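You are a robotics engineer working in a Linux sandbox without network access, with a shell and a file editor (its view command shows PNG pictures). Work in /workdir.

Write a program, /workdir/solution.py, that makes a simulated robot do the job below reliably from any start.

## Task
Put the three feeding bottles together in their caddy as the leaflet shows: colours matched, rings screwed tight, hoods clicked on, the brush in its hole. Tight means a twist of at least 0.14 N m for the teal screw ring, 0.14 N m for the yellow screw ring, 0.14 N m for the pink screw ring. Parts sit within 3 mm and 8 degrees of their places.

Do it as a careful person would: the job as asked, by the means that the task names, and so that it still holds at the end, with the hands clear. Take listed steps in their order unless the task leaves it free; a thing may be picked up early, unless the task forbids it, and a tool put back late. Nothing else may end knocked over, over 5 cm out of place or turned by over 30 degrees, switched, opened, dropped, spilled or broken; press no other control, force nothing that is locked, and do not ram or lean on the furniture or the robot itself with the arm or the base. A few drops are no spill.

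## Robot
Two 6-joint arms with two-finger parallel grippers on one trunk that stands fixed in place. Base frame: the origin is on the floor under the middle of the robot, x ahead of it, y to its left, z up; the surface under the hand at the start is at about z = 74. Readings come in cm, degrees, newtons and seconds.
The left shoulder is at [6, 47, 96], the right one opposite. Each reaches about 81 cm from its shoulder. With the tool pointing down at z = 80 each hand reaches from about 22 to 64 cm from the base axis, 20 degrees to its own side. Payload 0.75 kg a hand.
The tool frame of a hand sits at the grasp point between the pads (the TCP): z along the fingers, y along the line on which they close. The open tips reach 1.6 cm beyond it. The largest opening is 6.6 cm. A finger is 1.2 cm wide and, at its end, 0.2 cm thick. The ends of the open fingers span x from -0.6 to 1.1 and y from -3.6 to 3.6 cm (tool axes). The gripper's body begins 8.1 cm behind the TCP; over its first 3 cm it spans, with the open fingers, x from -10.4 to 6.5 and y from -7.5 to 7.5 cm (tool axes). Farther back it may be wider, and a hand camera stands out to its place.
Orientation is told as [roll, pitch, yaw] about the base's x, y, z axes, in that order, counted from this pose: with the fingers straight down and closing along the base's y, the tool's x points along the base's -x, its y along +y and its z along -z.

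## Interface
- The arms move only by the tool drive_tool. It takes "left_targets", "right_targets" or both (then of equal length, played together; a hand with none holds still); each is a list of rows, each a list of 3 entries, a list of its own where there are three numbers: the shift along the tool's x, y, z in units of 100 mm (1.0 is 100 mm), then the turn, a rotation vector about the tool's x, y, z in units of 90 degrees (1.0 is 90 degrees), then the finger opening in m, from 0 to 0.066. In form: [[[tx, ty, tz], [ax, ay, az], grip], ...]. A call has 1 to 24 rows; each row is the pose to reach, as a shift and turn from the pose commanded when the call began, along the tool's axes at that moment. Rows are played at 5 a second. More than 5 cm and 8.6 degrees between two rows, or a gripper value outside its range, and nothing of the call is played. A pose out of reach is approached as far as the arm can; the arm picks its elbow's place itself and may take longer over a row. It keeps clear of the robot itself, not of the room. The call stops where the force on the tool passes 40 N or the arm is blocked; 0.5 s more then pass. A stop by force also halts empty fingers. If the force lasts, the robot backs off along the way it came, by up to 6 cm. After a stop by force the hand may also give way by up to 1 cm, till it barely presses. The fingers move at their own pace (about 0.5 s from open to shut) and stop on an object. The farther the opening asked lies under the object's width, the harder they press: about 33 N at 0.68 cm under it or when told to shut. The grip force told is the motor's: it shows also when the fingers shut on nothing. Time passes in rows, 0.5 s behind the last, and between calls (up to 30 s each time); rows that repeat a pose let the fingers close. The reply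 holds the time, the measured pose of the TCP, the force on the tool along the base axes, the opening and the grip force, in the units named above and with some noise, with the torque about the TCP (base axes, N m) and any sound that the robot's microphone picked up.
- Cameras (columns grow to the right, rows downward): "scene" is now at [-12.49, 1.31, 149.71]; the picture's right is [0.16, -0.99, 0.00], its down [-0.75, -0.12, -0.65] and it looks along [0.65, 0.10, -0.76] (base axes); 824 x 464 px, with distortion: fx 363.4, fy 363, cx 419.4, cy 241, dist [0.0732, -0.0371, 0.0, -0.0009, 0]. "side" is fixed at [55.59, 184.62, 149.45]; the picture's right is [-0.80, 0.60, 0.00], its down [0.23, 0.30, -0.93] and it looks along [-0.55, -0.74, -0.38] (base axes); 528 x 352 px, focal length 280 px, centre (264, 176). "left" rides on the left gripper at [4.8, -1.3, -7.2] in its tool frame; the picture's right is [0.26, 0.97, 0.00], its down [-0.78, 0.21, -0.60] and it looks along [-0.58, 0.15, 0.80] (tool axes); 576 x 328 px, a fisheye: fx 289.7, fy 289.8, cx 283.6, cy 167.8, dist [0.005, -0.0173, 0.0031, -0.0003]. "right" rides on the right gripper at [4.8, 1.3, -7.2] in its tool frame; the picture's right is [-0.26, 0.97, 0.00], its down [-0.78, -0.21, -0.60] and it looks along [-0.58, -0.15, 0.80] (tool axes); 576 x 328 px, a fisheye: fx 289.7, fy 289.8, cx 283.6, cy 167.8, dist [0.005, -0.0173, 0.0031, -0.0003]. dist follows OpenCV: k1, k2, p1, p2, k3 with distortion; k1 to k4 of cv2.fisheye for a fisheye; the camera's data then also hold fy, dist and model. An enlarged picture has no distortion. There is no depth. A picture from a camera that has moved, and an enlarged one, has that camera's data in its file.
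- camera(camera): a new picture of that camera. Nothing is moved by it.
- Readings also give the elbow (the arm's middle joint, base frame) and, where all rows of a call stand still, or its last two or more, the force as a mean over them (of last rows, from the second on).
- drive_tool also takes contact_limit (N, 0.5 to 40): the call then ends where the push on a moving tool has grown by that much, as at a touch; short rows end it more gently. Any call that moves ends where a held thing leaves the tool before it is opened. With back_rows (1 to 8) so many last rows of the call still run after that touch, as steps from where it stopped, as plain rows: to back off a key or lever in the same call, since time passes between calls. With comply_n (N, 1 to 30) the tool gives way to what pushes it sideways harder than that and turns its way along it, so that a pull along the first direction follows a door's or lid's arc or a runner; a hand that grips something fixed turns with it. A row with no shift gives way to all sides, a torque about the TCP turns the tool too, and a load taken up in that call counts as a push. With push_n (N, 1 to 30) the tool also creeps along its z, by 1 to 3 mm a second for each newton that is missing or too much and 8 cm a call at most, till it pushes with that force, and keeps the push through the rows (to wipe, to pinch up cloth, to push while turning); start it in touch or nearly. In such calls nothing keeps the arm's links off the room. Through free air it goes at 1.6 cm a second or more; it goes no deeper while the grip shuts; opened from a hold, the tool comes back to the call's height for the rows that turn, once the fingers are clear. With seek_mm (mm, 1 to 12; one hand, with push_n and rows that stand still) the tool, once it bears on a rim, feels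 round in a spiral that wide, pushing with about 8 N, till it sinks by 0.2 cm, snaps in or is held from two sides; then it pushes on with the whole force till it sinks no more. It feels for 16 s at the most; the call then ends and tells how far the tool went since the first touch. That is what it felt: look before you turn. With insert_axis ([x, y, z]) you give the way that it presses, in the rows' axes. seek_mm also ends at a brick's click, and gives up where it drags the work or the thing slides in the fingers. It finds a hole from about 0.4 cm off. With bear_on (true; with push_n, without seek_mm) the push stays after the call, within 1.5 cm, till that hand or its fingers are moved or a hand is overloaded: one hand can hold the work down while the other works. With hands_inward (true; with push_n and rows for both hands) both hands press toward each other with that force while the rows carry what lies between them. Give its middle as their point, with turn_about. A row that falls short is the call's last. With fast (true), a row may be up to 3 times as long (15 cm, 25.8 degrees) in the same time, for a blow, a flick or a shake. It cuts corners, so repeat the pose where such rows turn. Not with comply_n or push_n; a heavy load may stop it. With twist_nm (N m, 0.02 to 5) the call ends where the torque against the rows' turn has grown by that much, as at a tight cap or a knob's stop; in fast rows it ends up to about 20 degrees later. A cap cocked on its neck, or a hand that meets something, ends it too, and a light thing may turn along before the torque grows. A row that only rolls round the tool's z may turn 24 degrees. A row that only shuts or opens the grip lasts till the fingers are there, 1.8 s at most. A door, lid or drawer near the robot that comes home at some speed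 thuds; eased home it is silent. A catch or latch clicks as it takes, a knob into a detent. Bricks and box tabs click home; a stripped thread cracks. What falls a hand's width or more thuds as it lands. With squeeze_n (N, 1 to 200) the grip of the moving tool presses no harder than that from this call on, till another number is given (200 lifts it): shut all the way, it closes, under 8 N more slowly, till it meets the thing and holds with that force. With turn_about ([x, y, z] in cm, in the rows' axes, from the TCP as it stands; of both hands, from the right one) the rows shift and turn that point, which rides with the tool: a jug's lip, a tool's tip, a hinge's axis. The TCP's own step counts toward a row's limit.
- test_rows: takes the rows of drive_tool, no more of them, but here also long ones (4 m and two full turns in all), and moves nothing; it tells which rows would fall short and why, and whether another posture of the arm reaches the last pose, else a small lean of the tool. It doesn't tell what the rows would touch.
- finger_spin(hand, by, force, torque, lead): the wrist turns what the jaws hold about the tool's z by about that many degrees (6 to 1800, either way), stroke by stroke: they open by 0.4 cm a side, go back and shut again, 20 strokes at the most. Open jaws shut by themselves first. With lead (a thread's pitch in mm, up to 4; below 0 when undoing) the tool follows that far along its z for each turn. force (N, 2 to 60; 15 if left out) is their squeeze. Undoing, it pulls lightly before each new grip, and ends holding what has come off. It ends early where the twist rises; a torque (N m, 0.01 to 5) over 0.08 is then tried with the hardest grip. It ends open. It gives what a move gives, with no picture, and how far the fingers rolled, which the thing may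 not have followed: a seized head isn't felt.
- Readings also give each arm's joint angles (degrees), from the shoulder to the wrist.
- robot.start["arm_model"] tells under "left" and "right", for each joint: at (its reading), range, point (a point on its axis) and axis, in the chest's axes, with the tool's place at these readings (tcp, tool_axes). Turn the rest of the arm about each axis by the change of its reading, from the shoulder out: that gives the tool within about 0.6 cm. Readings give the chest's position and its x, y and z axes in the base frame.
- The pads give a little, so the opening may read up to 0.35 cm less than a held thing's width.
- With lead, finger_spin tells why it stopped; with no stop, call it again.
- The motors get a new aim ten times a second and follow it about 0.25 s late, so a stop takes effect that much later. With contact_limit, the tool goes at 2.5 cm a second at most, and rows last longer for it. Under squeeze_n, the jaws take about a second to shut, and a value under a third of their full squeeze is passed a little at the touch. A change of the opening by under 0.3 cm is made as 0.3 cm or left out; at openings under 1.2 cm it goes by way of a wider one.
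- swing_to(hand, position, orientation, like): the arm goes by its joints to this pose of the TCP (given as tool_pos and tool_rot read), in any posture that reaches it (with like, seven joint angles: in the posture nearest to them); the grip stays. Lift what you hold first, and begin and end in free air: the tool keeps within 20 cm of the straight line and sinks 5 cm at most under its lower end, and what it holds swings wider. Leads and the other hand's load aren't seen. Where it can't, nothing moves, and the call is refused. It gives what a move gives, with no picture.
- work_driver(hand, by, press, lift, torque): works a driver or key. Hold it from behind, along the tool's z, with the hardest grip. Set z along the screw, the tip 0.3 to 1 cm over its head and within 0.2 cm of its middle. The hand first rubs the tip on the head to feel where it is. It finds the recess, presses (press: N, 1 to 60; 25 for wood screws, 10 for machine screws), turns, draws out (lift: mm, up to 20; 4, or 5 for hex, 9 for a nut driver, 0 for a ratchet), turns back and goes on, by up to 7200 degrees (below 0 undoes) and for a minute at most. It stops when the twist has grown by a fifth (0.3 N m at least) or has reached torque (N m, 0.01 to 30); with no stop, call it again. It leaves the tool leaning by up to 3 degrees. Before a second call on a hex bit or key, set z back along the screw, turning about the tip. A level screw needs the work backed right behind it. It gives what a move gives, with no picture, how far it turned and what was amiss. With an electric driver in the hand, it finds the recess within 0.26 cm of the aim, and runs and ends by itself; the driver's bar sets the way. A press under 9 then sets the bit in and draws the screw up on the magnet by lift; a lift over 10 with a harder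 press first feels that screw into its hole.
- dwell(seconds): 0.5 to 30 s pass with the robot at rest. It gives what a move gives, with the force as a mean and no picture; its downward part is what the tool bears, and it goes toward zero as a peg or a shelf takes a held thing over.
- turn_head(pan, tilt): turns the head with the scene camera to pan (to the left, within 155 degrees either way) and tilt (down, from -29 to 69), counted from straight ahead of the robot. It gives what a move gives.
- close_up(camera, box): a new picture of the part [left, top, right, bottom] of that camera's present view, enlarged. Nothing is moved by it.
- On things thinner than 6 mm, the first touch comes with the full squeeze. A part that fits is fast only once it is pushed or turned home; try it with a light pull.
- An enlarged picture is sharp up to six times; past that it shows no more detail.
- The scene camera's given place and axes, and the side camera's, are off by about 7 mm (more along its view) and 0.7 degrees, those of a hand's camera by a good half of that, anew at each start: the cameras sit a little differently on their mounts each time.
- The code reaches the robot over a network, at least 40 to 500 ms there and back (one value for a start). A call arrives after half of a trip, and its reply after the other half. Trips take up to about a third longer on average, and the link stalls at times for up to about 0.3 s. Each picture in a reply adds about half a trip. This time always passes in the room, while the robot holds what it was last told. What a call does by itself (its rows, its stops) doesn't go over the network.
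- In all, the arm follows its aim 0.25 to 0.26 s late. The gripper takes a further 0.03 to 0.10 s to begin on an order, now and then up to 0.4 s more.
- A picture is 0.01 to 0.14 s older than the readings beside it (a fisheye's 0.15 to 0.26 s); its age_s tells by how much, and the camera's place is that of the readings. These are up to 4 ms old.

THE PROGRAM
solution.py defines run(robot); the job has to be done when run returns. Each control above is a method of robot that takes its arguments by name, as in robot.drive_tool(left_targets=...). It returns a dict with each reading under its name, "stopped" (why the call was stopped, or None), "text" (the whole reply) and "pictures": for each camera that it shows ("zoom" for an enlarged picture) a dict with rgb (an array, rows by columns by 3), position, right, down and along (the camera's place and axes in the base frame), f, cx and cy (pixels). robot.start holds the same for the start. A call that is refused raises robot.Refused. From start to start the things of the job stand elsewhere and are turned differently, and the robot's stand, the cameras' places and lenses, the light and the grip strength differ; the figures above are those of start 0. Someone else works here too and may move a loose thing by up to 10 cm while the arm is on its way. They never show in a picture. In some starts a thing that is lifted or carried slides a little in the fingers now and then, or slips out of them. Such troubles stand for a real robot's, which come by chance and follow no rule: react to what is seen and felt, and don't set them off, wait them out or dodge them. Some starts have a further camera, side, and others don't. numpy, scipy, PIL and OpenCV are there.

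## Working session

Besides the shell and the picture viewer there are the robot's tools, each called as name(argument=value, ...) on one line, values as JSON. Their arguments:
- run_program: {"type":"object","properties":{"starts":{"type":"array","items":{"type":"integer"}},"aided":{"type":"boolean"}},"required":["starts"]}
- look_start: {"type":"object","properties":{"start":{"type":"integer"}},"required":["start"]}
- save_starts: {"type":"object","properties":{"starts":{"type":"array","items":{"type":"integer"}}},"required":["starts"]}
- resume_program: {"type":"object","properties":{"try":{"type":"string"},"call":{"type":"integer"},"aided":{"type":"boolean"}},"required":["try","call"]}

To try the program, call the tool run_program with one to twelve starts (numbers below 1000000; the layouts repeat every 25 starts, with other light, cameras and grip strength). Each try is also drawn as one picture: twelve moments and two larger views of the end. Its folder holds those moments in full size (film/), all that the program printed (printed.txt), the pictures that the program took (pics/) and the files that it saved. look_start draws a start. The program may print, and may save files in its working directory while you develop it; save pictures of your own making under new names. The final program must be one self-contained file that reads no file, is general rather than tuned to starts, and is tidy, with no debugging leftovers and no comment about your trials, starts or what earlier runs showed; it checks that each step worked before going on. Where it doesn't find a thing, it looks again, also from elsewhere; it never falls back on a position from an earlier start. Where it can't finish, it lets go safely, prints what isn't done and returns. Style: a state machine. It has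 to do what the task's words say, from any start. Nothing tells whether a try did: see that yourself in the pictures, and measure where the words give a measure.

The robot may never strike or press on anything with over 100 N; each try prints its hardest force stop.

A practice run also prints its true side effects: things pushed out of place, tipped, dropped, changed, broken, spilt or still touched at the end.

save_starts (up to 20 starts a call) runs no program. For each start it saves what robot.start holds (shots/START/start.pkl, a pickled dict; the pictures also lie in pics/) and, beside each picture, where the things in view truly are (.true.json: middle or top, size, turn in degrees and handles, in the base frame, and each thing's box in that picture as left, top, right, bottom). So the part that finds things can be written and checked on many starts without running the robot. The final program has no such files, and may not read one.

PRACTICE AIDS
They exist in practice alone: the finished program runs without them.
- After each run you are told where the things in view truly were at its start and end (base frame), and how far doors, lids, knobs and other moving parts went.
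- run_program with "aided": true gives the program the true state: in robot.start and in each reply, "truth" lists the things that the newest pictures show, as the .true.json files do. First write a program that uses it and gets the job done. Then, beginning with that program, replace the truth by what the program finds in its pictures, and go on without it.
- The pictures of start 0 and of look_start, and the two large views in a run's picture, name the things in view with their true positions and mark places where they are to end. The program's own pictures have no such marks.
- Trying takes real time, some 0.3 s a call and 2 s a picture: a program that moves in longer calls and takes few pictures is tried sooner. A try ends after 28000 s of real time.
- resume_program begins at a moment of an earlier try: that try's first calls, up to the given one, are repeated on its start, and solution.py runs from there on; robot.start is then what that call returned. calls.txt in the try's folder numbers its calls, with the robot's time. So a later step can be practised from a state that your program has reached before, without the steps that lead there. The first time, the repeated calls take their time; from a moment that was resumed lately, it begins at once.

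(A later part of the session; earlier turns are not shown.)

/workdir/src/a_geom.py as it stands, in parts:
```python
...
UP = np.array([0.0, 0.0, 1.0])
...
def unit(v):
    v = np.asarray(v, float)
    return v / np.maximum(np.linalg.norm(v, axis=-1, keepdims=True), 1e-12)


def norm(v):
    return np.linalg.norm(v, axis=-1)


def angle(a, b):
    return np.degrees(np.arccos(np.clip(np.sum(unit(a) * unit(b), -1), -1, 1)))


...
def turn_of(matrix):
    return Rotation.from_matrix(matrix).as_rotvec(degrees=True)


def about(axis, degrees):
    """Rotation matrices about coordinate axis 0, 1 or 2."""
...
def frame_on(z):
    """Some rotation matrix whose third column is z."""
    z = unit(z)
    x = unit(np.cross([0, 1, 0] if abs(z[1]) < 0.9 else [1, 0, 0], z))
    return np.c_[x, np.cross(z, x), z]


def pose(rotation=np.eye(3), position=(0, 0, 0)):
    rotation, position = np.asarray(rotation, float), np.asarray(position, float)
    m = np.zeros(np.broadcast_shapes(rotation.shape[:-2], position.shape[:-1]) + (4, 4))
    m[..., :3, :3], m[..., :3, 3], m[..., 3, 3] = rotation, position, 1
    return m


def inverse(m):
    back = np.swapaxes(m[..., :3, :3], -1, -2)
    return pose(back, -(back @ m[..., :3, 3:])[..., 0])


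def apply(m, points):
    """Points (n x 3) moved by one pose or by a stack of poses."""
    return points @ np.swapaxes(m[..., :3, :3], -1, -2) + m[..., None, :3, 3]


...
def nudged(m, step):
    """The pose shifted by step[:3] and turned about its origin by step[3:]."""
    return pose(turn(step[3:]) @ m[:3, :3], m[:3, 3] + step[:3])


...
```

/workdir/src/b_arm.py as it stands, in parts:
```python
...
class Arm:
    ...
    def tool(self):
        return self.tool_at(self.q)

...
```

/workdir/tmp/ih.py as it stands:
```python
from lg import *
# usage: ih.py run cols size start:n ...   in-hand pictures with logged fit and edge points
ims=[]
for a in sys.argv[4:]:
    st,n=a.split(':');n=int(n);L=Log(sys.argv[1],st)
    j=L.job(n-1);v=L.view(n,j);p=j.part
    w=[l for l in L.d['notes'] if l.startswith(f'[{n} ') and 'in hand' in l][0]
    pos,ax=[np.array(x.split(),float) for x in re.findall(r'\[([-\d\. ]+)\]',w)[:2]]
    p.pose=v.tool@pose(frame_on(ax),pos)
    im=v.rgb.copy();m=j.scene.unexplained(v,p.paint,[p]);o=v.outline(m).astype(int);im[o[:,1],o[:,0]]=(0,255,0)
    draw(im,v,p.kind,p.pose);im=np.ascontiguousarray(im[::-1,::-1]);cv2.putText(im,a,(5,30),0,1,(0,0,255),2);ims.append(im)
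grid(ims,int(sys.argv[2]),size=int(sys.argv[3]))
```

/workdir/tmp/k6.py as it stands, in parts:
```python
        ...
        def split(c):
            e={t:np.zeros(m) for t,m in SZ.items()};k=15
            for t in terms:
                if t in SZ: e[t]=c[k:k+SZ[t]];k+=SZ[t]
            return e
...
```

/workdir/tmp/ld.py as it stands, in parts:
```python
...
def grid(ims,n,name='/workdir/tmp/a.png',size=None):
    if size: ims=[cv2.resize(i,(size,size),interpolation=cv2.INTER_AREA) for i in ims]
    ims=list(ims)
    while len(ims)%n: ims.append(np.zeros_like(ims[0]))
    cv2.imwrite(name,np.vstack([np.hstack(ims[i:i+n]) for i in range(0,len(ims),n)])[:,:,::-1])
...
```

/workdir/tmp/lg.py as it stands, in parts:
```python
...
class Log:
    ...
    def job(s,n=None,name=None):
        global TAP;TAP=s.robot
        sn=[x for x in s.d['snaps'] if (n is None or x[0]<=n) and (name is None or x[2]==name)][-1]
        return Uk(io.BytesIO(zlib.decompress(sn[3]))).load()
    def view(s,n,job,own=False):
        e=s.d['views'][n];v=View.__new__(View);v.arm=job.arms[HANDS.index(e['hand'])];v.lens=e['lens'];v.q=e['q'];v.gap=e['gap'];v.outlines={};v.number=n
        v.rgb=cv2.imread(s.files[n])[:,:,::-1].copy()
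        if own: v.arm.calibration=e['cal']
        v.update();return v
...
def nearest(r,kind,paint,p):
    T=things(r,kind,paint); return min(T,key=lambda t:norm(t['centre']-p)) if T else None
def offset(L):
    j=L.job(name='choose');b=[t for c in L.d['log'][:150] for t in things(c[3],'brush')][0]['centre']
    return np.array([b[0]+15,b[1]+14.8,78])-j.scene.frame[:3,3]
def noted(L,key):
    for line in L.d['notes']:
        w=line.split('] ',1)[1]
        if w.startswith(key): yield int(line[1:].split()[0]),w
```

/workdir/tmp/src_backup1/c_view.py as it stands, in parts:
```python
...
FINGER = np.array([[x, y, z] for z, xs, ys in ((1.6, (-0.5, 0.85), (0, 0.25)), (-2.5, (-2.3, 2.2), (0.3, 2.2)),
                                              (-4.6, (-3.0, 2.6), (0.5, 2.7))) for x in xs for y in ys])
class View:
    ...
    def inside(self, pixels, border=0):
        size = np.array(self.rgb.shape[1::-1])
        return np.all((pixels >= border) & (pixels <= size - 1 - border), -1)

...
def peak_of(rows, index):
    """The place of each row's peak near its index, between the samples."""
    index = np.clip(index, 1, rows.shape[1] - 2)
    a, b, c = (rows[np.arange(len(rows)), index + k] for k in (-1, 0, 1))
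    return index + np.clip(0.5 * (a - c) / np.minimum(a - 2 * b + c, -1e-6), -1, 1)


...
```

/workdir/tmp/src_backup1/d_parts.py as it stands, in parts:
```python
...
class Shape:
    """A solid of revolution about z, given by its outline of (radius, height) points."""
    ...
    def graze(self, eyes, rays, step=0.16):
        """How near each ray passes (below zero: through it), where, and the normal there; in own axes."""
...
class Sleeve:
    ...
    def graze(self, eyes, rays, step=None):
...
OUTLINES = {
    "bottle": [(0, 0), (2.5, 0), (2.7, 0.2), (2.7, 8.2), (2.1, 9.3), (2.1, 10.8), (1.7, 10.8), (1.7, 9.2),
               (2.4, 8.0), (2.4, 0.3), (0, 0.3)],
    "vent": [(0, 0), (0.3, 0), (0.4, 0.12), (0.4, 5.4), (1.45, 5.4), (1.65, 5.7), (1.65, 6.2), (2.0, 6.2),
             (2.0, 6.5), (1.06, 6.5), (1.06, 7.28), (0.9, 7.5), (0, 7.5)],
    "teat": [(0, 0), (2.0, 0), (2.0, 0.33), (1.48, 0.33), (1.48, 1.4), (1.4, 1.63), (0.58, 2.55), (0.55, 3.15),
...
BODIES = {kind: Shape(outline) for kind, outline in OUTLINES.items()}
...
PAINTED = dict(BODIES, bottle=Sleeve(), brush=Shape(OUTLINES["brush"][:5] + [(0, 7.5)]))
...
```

```bash
cd /workdir/tmp && export OMP_NUM_THREADS=1 OPENBLAS_NUM_THREADS=1 && python3 - <<'E'
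from lg import *
L=Log(18,1)
c=[c for c in L.d['log'] if c[1]=='close_up'][60]
print(c[0],c[2]);r=c[3]
print({k:v for k,v in r.items() if k not in('truth',)})
for t in r.get('truth',[]): print(t)
E
```

```text
222 {'camera': 'left', 'box': [179, 0, 416, 182]}
{'stopped': None, 'text': '2.00 times; it has an f, cx and cy of its own', '2.00 times; it has an f, cx and cy of its own': ''}
{'name': 'teal feeding bottle', 'centre': [58.5, 15.2, 81.1], 'size': [5.4, 5.4, 10.8], 'yaw': 70.0, 'tilt': 0, 'foot_top_z': [75.7, 86.5]}
{'name': 'vent tube', 'centre': [43.7, 36.8, 76.3], 'size': [4.0, 4.0, 7.5], 'yaw': 117.0, 'tilt': 76, 'foot_top_z': [73.1, 79.5]}
{'name': 'bottle teat', 'centre': [38.4, 1.1, 77.0], 'size': [4.0, 4.0, 4.0], 'yaw': -165.0, 'tilt': 0, 'foot_top_z': [75.0, 79.0]}
{'name': 'yellow feeding bottle', 'centre': [61.2, 39.7, 83.3], 'size': [5.4, 5.4, 10.8], 'yaw': -54.0, 'tilt': 0, 'foot_top_z': [77.8, 88.7]}
{'name': 'vent tube', 'centre': [35.8, 35.6, 75.8], 'size': [4.0, 4.0, 7.5], 'yaw': 118.0, 'tilt': 66, 'foot_top_z': [72.5, 79.2]}
{'name': 'bottle teat', 'centre': [50.0, -3.5, 77.0], 'size': [4.0, 4.0, 4.0], 'yaw': 94.0, 'tilt': 0, 'foot_top_z': [75.0, 79.0]}
{'name': 'pink feeding bottle', 'centre': [45.4, 45.4, 79.4], 'size': [5.4, 5.4, 10.8], 'yaw': -90.0, 'tilt': 0, 'foot_top_z': [74.0, 84.8]}
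{'name': 'vent tube', 'centre': [43.6, 16.8, 76.3], 'size': [4.0, 4.0, 7.5], 'yaw': -39.0, 'tilt': 76, 'foot_top_z': [72.7, 79.9]}
{'name': 'bottle teat', 'centre': [45.6, 6.1, 77.0], 'size': [4.0, 4.0, 4.0], 'yaw': -73.0, 'tilt': 0, 'foot_top_z': [75.0, 79.0]}
{'name': 'teat brush', 'centre': [43.5, -8.0, 80.9], 'size': [2.0, 2.0, 11.8], 'yaw': -90.0, 'tilt': 0, 'foot_top_z': [75.0, 86.8]}
{'name': 'teal screw ring', 'centre': [61.9, -15.9, 76.3], 'size': [5.2, 5.2, 2.7], 'yaw': 113.0, 'tilt': 0, 'foot_top_z': [75.0, 77.7]}
{'name': 'teal teat hood', 'centre': [45.6, -33.4, 76.7], 'size': [5.1, 5.1, 4.2], 'yaw': 94.0, 'tilt': 15, 'foot_top_z': [74.0, 79.4]}
{'name': 'yellow screw ring', 'centre': [37.9, -8.6, 76.3], 'size': [5.2, 5.2, 2.7], 'yaw': 165.0, 'tilt': 0, 'foot_top_z': [75.0, 77.7]}
{'name': 'yellow teat hood', 'centre': [43.2, -17.5, 77.1], 'size': [5.1, 5.1, 4.2], 'yaw': 68.0, 'tilt': 0, 'foot_top_z': [75.0, 79.2]}
{'name': 'pink screw ring', 'centre': [35.5, 9.4, 76.1], 'size': [5.2, 5.2, 2.7], 'yaw': -36.0, 'tilt': 19, 'foot_top_z': [73.7, 78.5]}
{'name': 'pink teat hood', 'centre': [62.1, -30.6, 77.1], 'size': [5.1, 5.1, 4.2], 'yaw': 88.0, 'tilt': 0, 'foot_top_z': [75.0, 79.2]}
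```

```bash
cd /workdir/tmp && export OMP_NUM_THREADS=1 OPENBLAS_NUM_THREADS=1 && python3 ih.py 18 3 560 0:449 0:540 0:669 0:1044 0:1078 0:368
```

```text
(no output)
```

View /workdir/tmp/a.png

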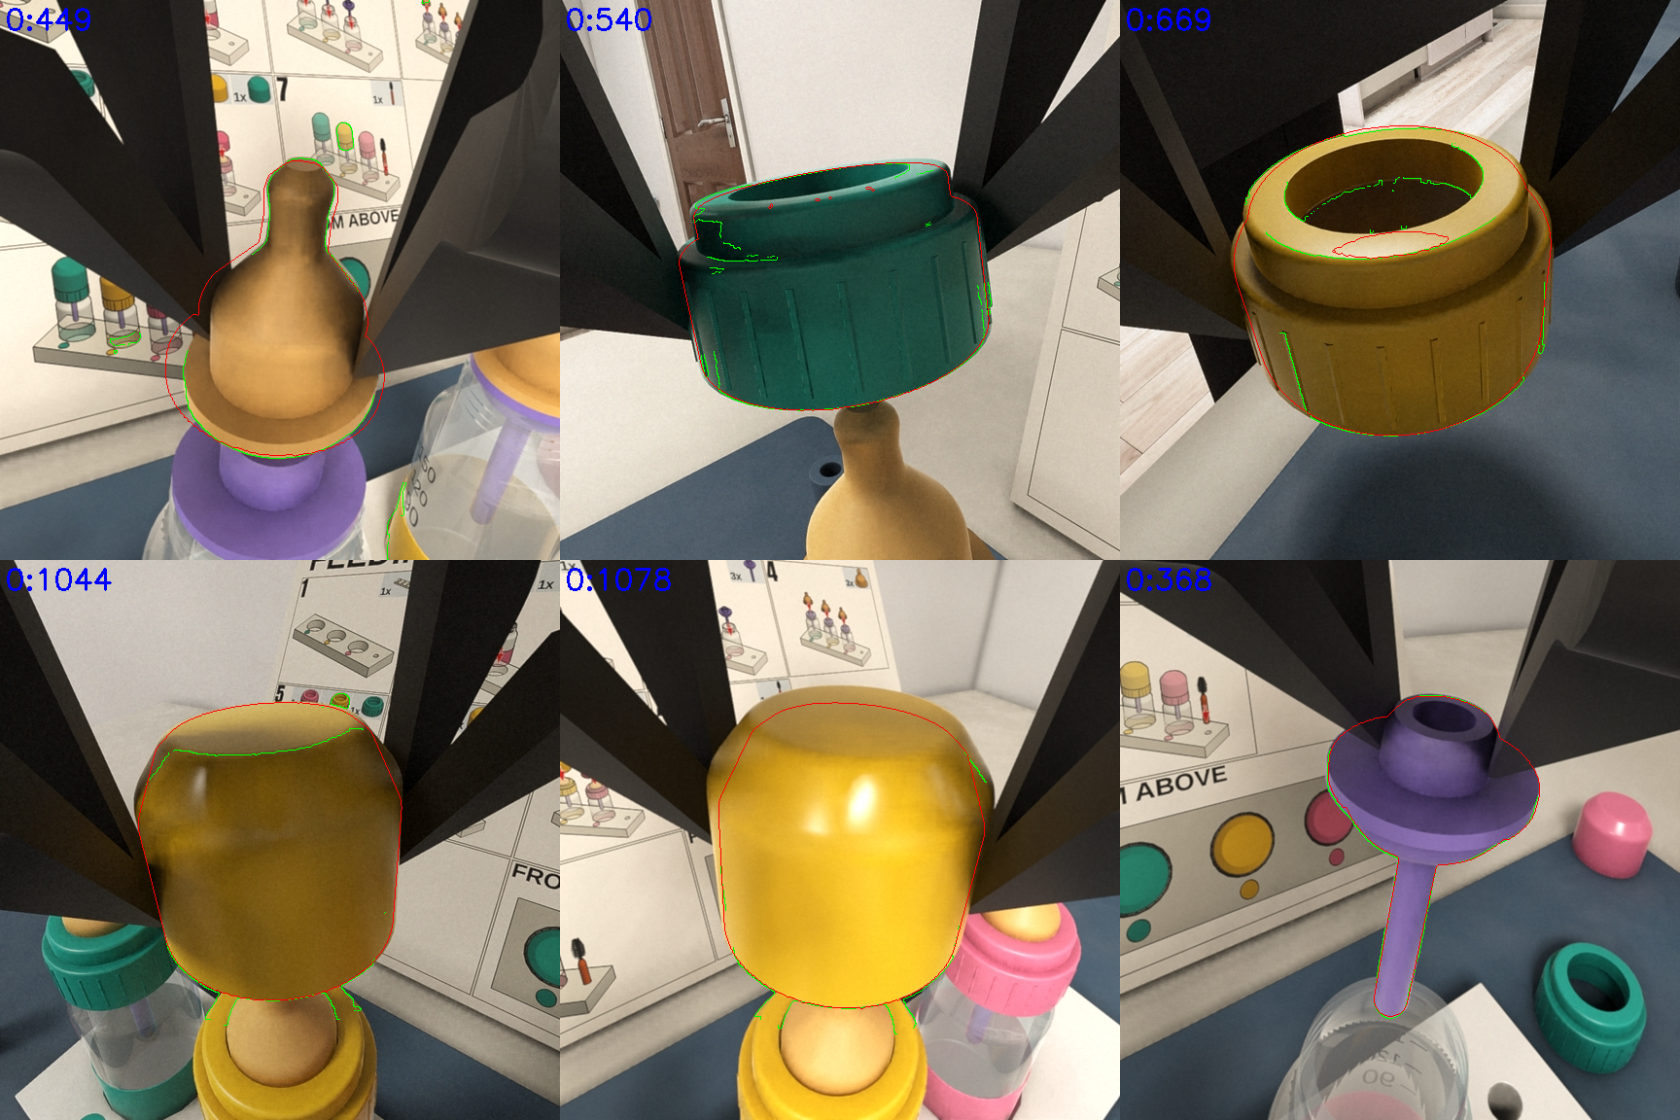

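```bash
cd /workdir && cp -r src tmp/src_backup2 && cat > tmp/trk.py <<'E'
from lg import *
HUES = {"teal": 170, "pink": 338, "yellow": 46, "tan": 34, "orange": 18, "purple": 258}

def silhouette(shape, eye, count=56):
    """Points on a shape's outline as an eye sees it, and the outward normals there; in the shape's own axes."""
    steps = np.linspace(-1.15, 1.15, count) * (shape.radius + 0.2)
    spots = np.stack(np.meshgrid(steps, steps, [0]), -1).reshape(-1, 3)
    rays = unit(shape.centre + spots @ frame_on(shape.centre - eye).T - eye)
    miss, touch, normal = shape.graze(eye, rays, 0.25)
    rim = (miss > 0.02) & (miss < 0.02 + steps[1] - steps[0])
    normal = unit(normal[rim])
    return eye + rays[rim] * norm(touch[rim] - eye)[:, None] - miss[rim, None] * normal, normal

def behind_fingers(view, points):
    own = apply(inverse(view.tool), np.linspace(view.eye, points, 25))
    levels = FINGER.reshape(3, 4, 3)[::-1]
    (back, inner), (front, outer) = [[np.interp(own[..., 2], levels[:, 0, 2], levels[:, corner, axis]) for axis in (0, 1)] for corner in (0, 3)]
    aside = abs(own[..., 1]) - view.gap / 2
    return np.any((own[..., 2] < 1.75) & (own[..., 0] > back - 0.15) & (own[..., 0] < front + 0.15) & (aside > inner - 0.12) & (aside < outer + 0.15), 0)

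def smooth_of(view):
    if not hasattr(view,'smooth'):
        view.smooth = cv2.GaussianBlur(np.sqrt(view.rgb.astype(np.float32) / 255), (0, 0), 1.0)
    return view.smooth
def tint(view, paint):
    hue, saturation, value = view.hsv
    return saturation * np.clip((32 - abs((hue - HUES[paint] + 180) % 360 - 180)) / 16, 0, 1) * np.clip(value/0.08-0.4,0,1)

def remap(image, pixels):
    pixels = pixels.astype(np.float32)
    return cv2.remap(image, pixels[..., 0], pixels[..., 1], cv2.INTER_LINEAR, borderMode=cv2.BORDER_REPLICATE)

def traced(view, shape, place, paint, scale, dbg=None):
    own, normal = silhouette(shape, apply(np.linalg.inv(place), view.eye[None])[0])
    points = apply(place, own)
    at = view.pixels(points)
    out = view.pixels(apply(place, own + 0.01 * normal)) - at
    width = max(100 * scale * np.median(norm(out)), 1.5)
    fine = view.inside(at, 8) & ~behind_fingers(view, points)
    at, out = at[fine], unit(out[fine])
    if not len(at): return np.zeros((0,3)), np.zeros(0), 0
    offsets = np.arange(-int(2 * width) - 7, int(2 * width) + 8)
    lines = at[:, None] + offsets[:, None] * out[:, None]
    along = out[:, None, ::-1] * [1, -1]
    sm = smooth_of(view)
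    shades = [remap(sm, lines + k * along) for k in (-3, -1.5, 0, 1.5, 3)]
    shade = np.mean(shades, 0)
    rise = norm(np.gradient(shade, axis=1))
    slant = norm(shades[3] + shades[4] - shades[0] - shades[1]) / 9
    sharp = rise - (np.roll(rise, 4, 1) + np.roll(rise, -4, 1)) / 2 - 1.5 * slant
    colour = remap(tint(view, paint).astype(np.float32), lines)
    inner, outer = [(np.roll(colour, 3 * way, 1) + np.roll(colour, 5 * way, 1)) / 2 for way in (1, -1)]
    merit = (np.clip(sharp / 0.012, 0, 1) * np.clip(inner / 0.2 - 0.3, 0, 1) * np.clip(2.2 - 2.0 * outer / (inner + 0.01), 0.2, 1)
             * (rise >= np.roll(rise, 1, 1)) * (rise > np.roll(rise, -1, 1)) * (abs(offsets) <= offsets[-1] - 6))
    best = np.argmax(merit * np.exp(-0.5 * (offsets / (1.5 * width)) ** 2), 1)
    merit = merit[np.arange(len(at)), best]
    found = at + (offsets[0] + peak_of(rise, best))[:, None] * out
    keep = merit > 0.1
    if dbg is not None: dbg[:] = [at, found[keep], merit[keep]]
    return view.rays(found[keep]), merit[keep], len(at)

def track(shape, paint, start, views, spread, scales=(0.3, 0.2, 0.12, 0.08, 0.05, 0.035, 0.025, 0.025), squeeze=np.eye(4), at=None, axes0=np.eye(3), dbg=None):
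    middle = pose(position=shape.centre)
    first = start @ middle
    at = first if at is None else at @ middle
    B = np.kron(np.eye(2), axes0)
    stiffness = B @ np.diag(np.array(spread, float) ** -2) @ B.T
    for scale in scales:
        place = at @ inverse(middle)
        back = np.linalg.inv(squeeze @ place)
        T = [traced(view, shape, squeeze @ place, paint, scale, dbg) for view in views]
        own_eyes = np.vstack([np.tile(apply(back, view.eye[None]), (len(t[0]), 1)) for view, t in zip(views, T)])
        own_rays = unit(np.vstack([t[0] for t in T]) @ back[:3, :3].T)
        merit = np.concatenate([t[1] for t in T]); total = sum(t[2] for t in T)
        if len(merit) < 10: return place, 0.0
        axes = at[:3, :3]
        for sub in range(2):
            if sub:
                back = np.linalg.inv(squeeze @ at @ inverse(middle)) @ squeeze @ place
                own_eyes, own_rays = apply(back, own_eyes), own_rays @ back[:3, :3].T; axes = at[:3, :3]
            miss, touch, normal = shape.graze(own_eyes, own_rays, 0.12)
            slope = np.c_[normal @ axes.T, np.radians(np.cross(touch - shape.centre, normal)) @ axes.T]
            weight = 60 / total * merit / scale ** 2 / (1 + (miss / scale) ** 2) ** 2
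            drift = np.r_[at[:3, 3] - first[:3, 3], turn_of(axes @ first[:3, :3].T)]
            at = nudged(at, np.linalg.solve(slope.T @ (weight[:, None] * slope) + stiffness, slope.T @ (weight * miss) - stiffness @ drift))
    if dbg is not None: dbg += [miss, touch, normal]
    return at @ inverse(middle), np.sum(merit / (1 + (miss / scale) ** 2)) / total

def inhand_cases(run, sts):
    for st in sts:
        L = Log(run, st); off = offset(L)
        for n, w in noted(L, 'in hand'):
            j = L.job(n - 1); v = L.view(n, j); p = j.part
            pos, ax, mv = [np.array(x.split(), float) for x in re.findall(r'\[([-\d\. ]+)\]', w)[:3]]
            old = pose(frame_on(ax), pos)
            c = apply(v.tool @ old, BODIES[p.kind].centre[None])[0] + off
            t = nearest(L.calls[n][3], p.kind, p.paint, c)
            yield st, n, j, v, p, old, t, off
E
cd tmp && cat > t24.py <<'E'
from trk import *
import time
kinds=sys.argv[1].split(',');show=sys.argv[2:]
ims=[];R={}
for st,n,j,v,p,old,t,off in inhand_cases(18,range(4)):
    if p.kind not in kinds or t is None: continue
    if show and f'{st}:{n}' not in show: continue
    sq=np.eye(4)
    if p.kind=='teat' and v.gap>2: sq=v.tool@np.diag([1,min(1,v.gap/2.96),1,1])@inverse(v.tool)
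    dbg=[];t0=time.time()
    new,sh=track(PAINTED[p.kind],p.paint,v.tool@old,[v],(.5,.2,.5,3,8,3),squeeze=sq,axes0=v.tool[:3,:3],dbg=dbg)
    def err(P):
        e=apply(P,BODIES[p.kind].centre[None])[0]+off-t['centre'];ah=unit(P[:3,3]-v.eye);sd=unit(np.cross(UP,ah))
        return np.r_[e@ah,e@sd,e@np.cross(ah,sd),angle(P[:3,2],UP)-t['tilt']]
    h=inverse(v.tool)@new
    print(st,n,p,j.arm.name[0],j.hold.slant,'old',err(v.tool@old),'new',err(new),f'tilt {t["tilt"]} sh {sh:.2f} y {apply(h,PAINTED[p.kind].centre[None])[0,1]:.2f} {h[1,2]:.2f} g {v.gap}')
    R.setdefault(p.kind,[]).append(np.r_[err(v.tool@old),err(new)])
    if show:
        im=v.rgb.copy()
        for a in dbg[0]: cv2.circle(im,tuple(np.round(a).astype(int)),1,(255,0,0),-1)
        for a,m in zip(dbg[1],dbg[2]): cv2.circle(im,tuple(np.round(a).astype(int)),1,(0,255,0) if m>.5 else (0,120,255),-1)
        im=np.ascontiguousarray(im[::-1,::-1]);cv2.putText(im,f'{st}:{n}',(5,30),0,1,(0,0,255),2);ims.append(im)
for k,r in R.items(): r=np.array(r);print(k,'median',np.median(r,0),'mad',1.48*np.median(abs(r-np.median(r,0)),0),'std',r.std(0))
if show: grid(ims,3,size=560)
E
export OMP_NUM_THREADS=1 OPENBLAS_NUM_THREADS=1; time python3 t24.py hood,ring,teat,vent 0:449 0:540 0:669 0:1044 0:1078 0:368
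```

```text
0 368 purple vent l 35 old [ 0.03 -0.05  0.05  0.23] new [-0.02 -0.04  0.04  0.29] tilt 0 sh 0.83 y 0.13 -0.03 g 1.96
0 449 tan teat l 25 old [-0.01 -0.05 -0.03 -1.43] new [-0.2  -0.11 -0.05 -0.61] tilt 3 sh 0.73 y 0.01 0.01 g 2.52
0 540 teal ring r 45 old [ 0.11  0.06 -0.04  0.79] new [-0.05  0.04 -0.05 -0.53] tilt 1 sh 0.78 y 0.07 -0.01 g 5.03
0 669 yellow ring r 25 old [ 0.    0.02 -0.07  6.23] new [-0.02 -0.03 -0.06  6.89] tilt 0 sh 0.48 y 0.01 0.03 g 5.0
0 1044 yellow hood r 25 old [-0.11  0.04 -0.08 -1.56] new [-0.14  0.03 -0.06  0.02] tilt 3 sh 0.72 y 0.05 -0.04 g 4.96
0 1078 yellow hood l 25 old [ 0.37 -0.18 -0.16 -1.11] new [-0.1  -0.13 -0.05  0.4 ] tilt 2 sh 0.66 y 0.05 0.04 g 4.96
vent median [ 0.03 -0.05  0.05  0.23 -0.02 -0.04  0.04  0.29] mad [0. 0. 0. 0. 0. 0. 0. 0.] std [0. 0. 0. 0. 0. 0. 0. 0.]
teat median [-0.01 -0.05 -0.03 -1.43 -0.2  -0.11 -0.05 -0.61] mad [0. 0. 0. 0. 0. 0. 0. 0.] std [0. 0. 0. 0. 0. 0. 0. 0.]
ring median [ 0.06  0.04 -0.05  3.51 -0.04  0.   -0.05  3.18] mad [0.08 0.03 0.02 4.02 0.02 0.06 0.01 5.49] std [0.05 0.02 0.01 2.72 0.01 0.04 0.01 3.71]
hood median [ 0.13 -0.07 -0.12 -1.34 -0.12 -0.05 -0.05  0.21] mad [0.36 0.16 0.06 0.33 0.03 0.12 0.01 0.28] std [0.24 0.11 0.04 0.23 0.02 0.08 0.   0.19]
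real	0m4.855s
user	0m4.244s
sys	0m0.371s
```

View /workdir/tmp/a.png

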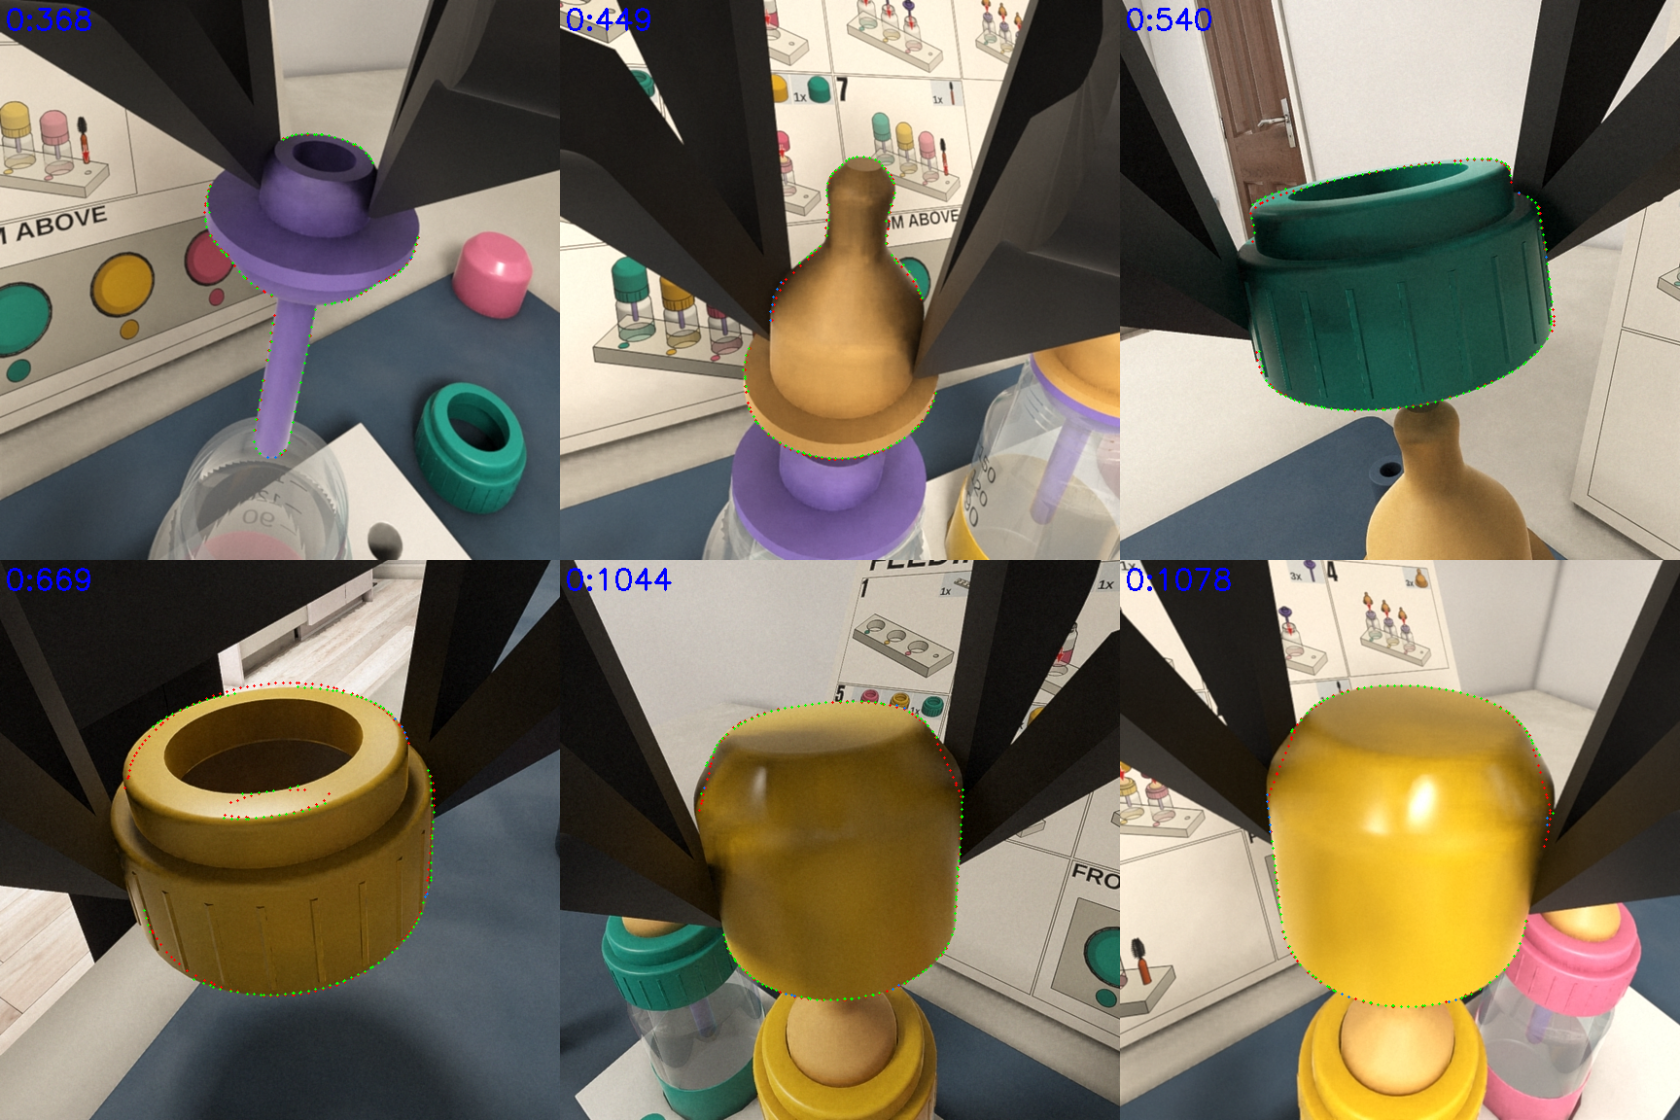

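```bash
cd /workdir/tmp && cat > trk.py <<'E'
from lg import *
HUES = {"teal": 170, "pink": 338, "yellow": 46, "tan": 34, "orange": 18, "purple": 258}
SOLID = dict(PAINTED, ring=Shape([(0,0)]+OUTLINES['ring'][1:8]+[(0,2.7)]))
RIMS = {'ring': [(1.55, 2.7)]}

def silhouette(kind, eye, count=56):
    shape = SOLID[kind]
    steps = np.linspace(-1.15, 1.15, count) * (shape.radius + 0.2)
    spots = np.stack(np.meshgrid(steps, steps, [0]), -1).reshape(-1, 3)
    rays = unit(shape.centre + spots @ frame_on(shape.centre - eye).T - eye)
    miss, touch, normal = shape.graze(eye, rays, 0.25)
    rim = (miss > 0.02) & (miss < 0.02 + steps[1] - steps[0])
    normal = unit(normal[rim])
    points = eye + rays[rim] * norm(touch[rim] - eye)[:, None] - miss[rim, None] * normal
    outer = np.ones(len(points), bool)
    for r, z in RIMS.get(kind, ()):
        if eye[2] > z + 0.12 * norm(eye):
            out = about(2, np.arange(0, 360, 6))[:, :, 0]
            P = r * out + z * UP
            n = unit(np.cross(P - eye, np.cross(UP, out)))
            n *= -np.sign(np.sum(n * out, 1))[:, None]
            points, normal, outer = np.vstack([points, P]), np.vstack([normal, n]), np.r_[outer, np.zeros(len(P), bool)]
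    return points, normal, outer

def behind_fingers(view, points):
    own = apply(inverse(view.tool), np.linspace(view.eye, points, 25))
    levels = FINGER.reshape(3, 4, 3)[::-1]
    (back, inner), (front, outer) = [[np.interp(own[..., 2], levels[:, 0, 2], levels[:, corner, axis]) for axis in (0, 1)] for corner in (0, 3)]
    aside = abs(own[..., 1]) - view.gap / 2
    return np.any((own[..., 2] < 1.75) & (own[..., 0] > back - 0.15) & (own[..., 0] < front + 0.15) & (aside > inner - 0.05) & (aside < outer + 0.15), 0)

def smooth_of(view):
    if not hasattr(view,'smooth'):
        view.smooth = cv2.GaussianBlur(np.sqrt(view.rgb.astype(np.float32) / 255), (0, 0), 1.0)
    return view.smooth
def tint(view, paint):
    c=view.__dict__.setdefault('tints',{})
    if paint not in c:
        hue, saturation, value = view.hsv
        c[paint]=(saturation * np.clip((32 - abs((hue - HUES[paint] + 180) % 360 - 180)) / 16, 0, 1) * np.clip(value/0.08-0.4,0,1)).astype(np.float32)
    return c[paint]
def remap(image, pixels):
    pixels = pixels.astype(np.float32)
    return cv2.remap(image, pixels[..., 0], pixels[..., 1], cv2.INTER_LINEAR, borderMode=cv2.BORDER_REPLICATE)

def traced(view, kind, place, paint, scale, dbg=None):
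    own, normal, outermost = silhouette(kind, apply(np.linalg.inv(place), view.eye[None])[0])
    points = apply(place, own)
    fine = view.inside(view.pixels(points), 8) & ~behind_fingers(view, points)
    if not fine.any(): return np.zeros((0,3)),np.zeros((0,3)),np.zeros(0),np.zeros(0),np.zeros((0,3))
    points, outermost, own, n0 = points[fine], outermost[fine], own[fine], normal[fine]
    normal = unit(n0 @ np.linalg.inv(place)[:3, :3])
    at = view.pixels(points)
    out = 100 * (view.pixels(points + 0.01 * normal) - at)
    width = max(scale * np.median(norm(out)), 1.5)
    offsets = np.arange(-int(2 * width) - 7, int(2 * width) + 8)
    lines = at[:, None] + offsets[:, None] * unit(out)[:, None]
    along = unit(out)[:, None, ::-1] * [1, -1]
    sm = smooth_of(view)
    shades = [remap(sm, lines + k * along) for k in (-3, -1.5, 0, 1.5, 3)]
    rise = norm(np.gradient(np.mean(shades, 0), axis=1))
    slant = norm(shades[3] + shades[4] - shades[0] - shades[1]) / 9
    sharp = rise - (np.roll(rise, 4, 1) + np.roll(rise, -4, 1)) / 2 - 1.5 * slant
    colour = remap(tint(view, paint), lines)
    inner, outer = [(np.roll(colour, 3 * way, 1) + np.roll(colour, 5 * way, 1)) / 2 for way in (1, -1)]
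    merit = (np.clip(sharp / 0.012, 0, 1) * np.clip(inner / 0.2 - 0.3, 0, 1) * np.clip(2.2 - 2.0 * outermost[:,None]*outer / (inner + 0.01), 0.2, 1)
             * (rise >= np.roll(rise, 1, 1)) * (rise > np.roll(rise, -1, 1)) * (abs(offsets) <= offsets[-1] - 6))
    best = np.argmax(merit * np.exp(-0.5 * (offsets / (1.5 * width)) ** 2), 1)
    merit = merit[np.arange(len(at)), best]
    off = offsets[0] + peak_of(rise, best)
    if dbg is not None: dbg[:] = [at, at+off[:,None]*unit(out), merit, own, n0, off/norm(out), outermost]
    return points, normal, off / norm(out), merit

def track(kind, paint, start, views, spread, scales=(0.3, 0.2, 0.12, 0.08, 0.05, 0.035, 0.025, 0.025), squeeze=np.eye(4), at=None, axes0=np.eye(3), dbg=None):
    middle = pose(position=SOLID[kind].centre)
    first = start @ middle
    at = first if at is None else at @ middle
    B = np.kron(np.eye(2), axes0)
    stiffness = B @ np.diag(np.array(spread, float) ** -2) @ B.T
    for scale in scales:
        points, normal, miss, merit = map(np.concatenate, zip(*[traced(view, kind, squeeze @ at @ inverse(middle), paint, scale, dbg)[:4] for view in views]))
        if len(merit) < 10: return start, 0.0
        slope = np.c_[normal, np.radians(np.cross(points - at[:3, 3], normal))]
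        drift, step = np.r_[at[:3, 3] - first[:3, 3], turn_of(at[:3,:3] @ first[:3, :3].T)], np.zeros(6)
        for sub in range(3):
            fit = 1 / (1 + ((miss - slope @ step) / scale) ** 2)
            weight = 60 / len(miss) * merit * (fit / scale) ** 2
            step = np.linalg.solve(slope.T @ (weight[:, None] * slope) + stiffness, slope.T @ (weight * miss) - stiffness @ drift)
        at = nudged(at, step)
    if dbg is not None: dbg += [miss - slope @ step, slope]
    return at @ inverse(middle), np.mean(merit * fit)

def inhand_cases(run, sts):
    for st in sts:
        L = Log(run, st); off = offset(L)
        for n, w in noted(L, 'in hand'):
            j = L.job(n - 1); v = L.view(n, j); p = j.part
            pos, ax, mv = [np.array(x.split(), float) for x in re.findall(r'\[([-\d\. ]+)\]', w)[:3]]
            old = pose(frame_on(ax), pos)
            c = apply(v.tool @ old, BODIES[p.kind].centre[None])[0] + off
            t = nearest(L.calls[n][3], p.kind, p.paint, c)
            yield st, n, j, v, p, old, t, off
E
sed -i 's/track(PAINTED\[p.kind\]/track(p.kind/; s/for a,m in zip(dbg\[1\],dbg\[2\]): cv2/for a,m in zip(dbg[1][dbg[2]>.1],dbg[2][dbg[2]>.1]): cv2/' t24.py
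export OMP_NUM_THREADS=1 OPENBLAS_NUM_THREADS=1; time python3 t24.py hood,ring
```

```text
0 536 teal ring r 45 old [-0.1  -0.03  0.02  0.66] new [-0.12 -0.03  0.02  0.51] tilt 1 sh 0.74 y 0.08 -0.02 g 5.03
0 540 teal ring r 45 old [ 0.11  0.06 -0.04  0.79] new [-0.05  0.04 -0.05 -0.54] tilt 1 sh 0.76 y 0.07 -0.01 g 5.03
0 666 yellow ring r 25 old [ 0.   -0.02 -0.06  5.71] new [-0.22 -0.04 -0.02  0.81] tilt 0 sh 0.84 y 0.09 -0.00 g 5.0
0 669 yellow ring r 25 old [ 0.    0.02 -0.07  6.23] new [-0.24  0.02 -0.04  0.82] tilt 0 sh 0.83 y 0.09 -0.00 g 5.0
0 673 yellow ring r 25 old [-0.   -0.06 -0.07 -0.87] new [-0.08 -0.06 -0.06  0.6 ] tilt 6 sh 0.89 y 0.09 -0.00 g 5.0
0 676 yellow ring r 25 old [-0.03 -0.1  -0.08 -0.18] new [-0.08 -0.1  -0.08  0.56] tilt 1 sh 0.88 y 0.09 -0.00 g 5.0
0 699 yellow ring r 25 old [-0.11 -0.1  -0.03  1.1 ] new [-0.16 -0.09 -0.02  0.32] tilt 0 sh 0.88 y 0.09 -0.01 g 5.0
0 702 yellow ring r 25 old [-0.03  0.05 -0.01  0.66] new [-0.07  0.03  0.    0.78] tilt 0 sh 0.82 y 0.08 -0.00 g 5.0
0 839 pink ring r 25 old [ 0.11 -0.02 -0.08  1.29] new [-0.03 -0.04 -0.07  3.31] tilt 1 sh 0.43 y 0.05 -0.02 g 5.07
0 843 pink ring r 25 old [-0.02  0.04  0.06  1.05] new [-0.06  0.03  0.07 -0.35] tilt 2 sh 0.81 y 0.08 -0.02 g 5.07
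0 846 pink ring r 25 old [-0.05  0.01  0.02 -0.57] new [-0.09  0.    0.04  0.2 ] tilt 1 sh 0.83 y 0.08 -0.02 g 5.07
0 977 yellow hood r 25 old [ 0.09  0.06 -0.07  2.17] new [-0.27  0.02  0.01 -0.44] tilt 1 sh 0.72 y 0.04 -0.04 g 5.0
0 981 yellow hood r 25 old [-0.09  0.09  0.05 -1.29] new [-0.09  0.05  0.06  0.42] tilt 3 sh 0.61 y 0.05 -0.04 g 5.0
0 984 yellow hood r 25 old [-0.09  0.11 -0.03 -0.95] new [-0.08  0.09 -0.03  0.22] tilt 2 sh 0.64 y 0.05 -0.05 g 5.0
0 1044 yellow hood r 25 old [-0.11  0.04 -0.08 -1.56] new [-0.13  0.03 -0.05  0.21] tilt 3 sh 0.68 y 0.05 -0.04 g 4.96
0 1047 yellow hood r 25 old [-0.17 -0.   -0.12  0.52] new [-0.18  0.01 -0.1   0.62] tilt 1 sh 0.71 y 0.04 -0.04 g 4.96
0 1074 yellow hood l 25 old [0.46 0.14 0.08 2.49] new [0.13 0.17 0.16 0.14] tilt 0 sh 0.52 y 0.03 0.03 g 4.96
0 1078 yellow hood l 25 old [ 0.37 -0.18 -0.16 -1.11] new [-0.09 -0.13 -0.04  0.43] tilt 2 sh 0.63 y 0.05 0.04 g 4.96
0 1121 pink hood r 25 old [-0.04 -0.02  0.23 -0.24] new [-0.03 -0.02  0.25 -0.33] tilt 1 sh 0.70 y 0.08 -0.01 g 4.96
0 1124 pink hood r 25 old [-0.09 -0.01  0.05  0.41] new [-0.12 -0.01  0.05  0.3 ] tilt 0 sh 0.59 y 0.08 -0.01 g 4.96
1 565 teal ring r 25 old [-0.06  0.04  0.02  0.76] new [-0.08  0.05  0.03  0.35] tilt 0 sh 0.80 y 0.07 -0.00 g 5.0
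1 569 teal ring r 25 old [-0.02  0.09 -0.07  0.18] new [-0.03  0.1  -0.05 -0.37] tilt 1 sh 0.81 y 0.07 -0.01 g 5.0
1 602 teal ring l 25 old [-0.   -0.04 -0.01  0.51] new [-0.02 -0.05  0.    0.52] tilt 0 sh 0.79 y 0.01 0.01 g 5.04
1 605 teal ring l 25 old [-0.02 -0.07 -0.05  0.03] new [-0.09 -0.06 -0.03  0.16] tilt 1 sh 0.79 y 0.01 0.01 g 5.04
1 730 yellow ring l 35 old [ 0.12 -0.08 -0.06  0.17] new [-0.09 -0.07  0.    0.31] tilt 0 sh 0.74 y 0.01 0.00 g 5.04
1 734 yellow ring l 35 old [ 0.13 -0.04 -0.12  0.19] new [-0.09 -0.03 -0.06  0.37] tilt 0 sh 0.73 y 0.02 0.00 g 5.04
1 900 pink ring r 35 old [ 0.07  0.09 -0.   -0.29] new [-0.01  0.1  -0.    0.51] tilt 20 sh 0.85 y 0.07 0.02 g 5.0
1 904 pink ring r 35 old [-0.01  0.1   0.02 -0.59] new [-0.08  0.09  0.02  0.13] tilt 1 sh 0.79 y 0.07 0.02 g 5.0
1 1060 teal hood r 25 old [ 0.12 -0.13  0.06 -0.49] new [ 0.08 -0.13  0.08 -0.72] tilt 15 sh 0.72 y 0.04 -0.02 g 5.0
1 1064 teal hood r 25 old [-0.05  0.06 -0.1   0.32] new [-0.02  0.07 -0.07 -0.54] tilt 1 sh 0.69 y 0.05 -0.02 g 5.0
1 1098 teal hood l 25 old [-0.   -0.1  -0.07  0.49] new [-0.02 -0.09 -0.04  0.52] tilt 0 sh 0.74 y 0.01 0.01 g 4.94
1 1101 teal hood l 25 old [-0.06 -0.07 -0.07 -0.45] new [-0.13 -0.05 -0.04 -0.89] tilt 1 sh 0.60 y 0.01 0.01 g 4.94
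1 1141 yellow hood r 55 old [0.17 0.13 0.04 1.76] new [-0.    0.11  0.08  0.6 ] tilt 0 sh 0.65 y 0.05 -0.00 g 4.91
1 1145 yellow hood r 55 old [-0.04  0.09  0.05  0.36] new [-0.03  0.1   0.06  0.51] tilt 1 sh 0.78 y 0.05 -0.00 g 4.91
1 1192 pink hood r 35 old [-0.08  0.1   0.04 -0.09] new [-0.12  0.09  0.06 -0.22] tilt 1 sh 0.67 y 0.08 0.01 g 4.96
1 1195 pink hood r 35 old [-0.01  0.07 -0.06  0.74] new [-0.05  0.08 -0.03  0.47] tilt 0 sh 0.60 y 0.07 0.00 g 4.96
3 754 yellow ring r 55 old [0.12 0.21 0.07 1.62] new [ 0.1   0.25  0.12 -0.18] tilt 1 sh 0.85 y 0.06 0.00 g 5.03
3 758 yellow ring r 55 old [-0.01  0.01  0.07 -1.38] new [-0.02  0.08  0.1  -0.13] tilt 2 sh 0.87 y 0.06 0.00 g 5.03
3 949 pink ring r 35 old [0.11 0.22 0.13 0.86] new [ 0.07  0.23  0.16 -0.2 ] tilt 1 sh 0.80 y 0.04 -0.00 g 5.07
3 953 pink ring r 35 old [-0.11  0.16 -0.06  0.42] new [-0.16  0.15 -0.05  0.09] tilt 1 sh 0.76 y 0.04 0.00 g 5.07
ring median [-0.01  0.01 -0.03  0.51 -0.08  0.02 -0.    0.32] mad [0.06 0.08 0.06 0.8  0.05 0.1  0.06 0.35] std [0.08 0.09 0.06 1.75 0.08 0.09 0.06 0.73]
hood median [-0.04  0.06 -0.03  0.32 -0.08  0.03  0.01  0.22] mad [0.07 0.09 0.11 1.13 0.07 0.08 0.08 0.44] std [0.17 0.09 0.09 1.13 0.09 0.09 0.09 0.48]
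real	0m7.543s
user	0m7.236s
sys	0m0.329s
```

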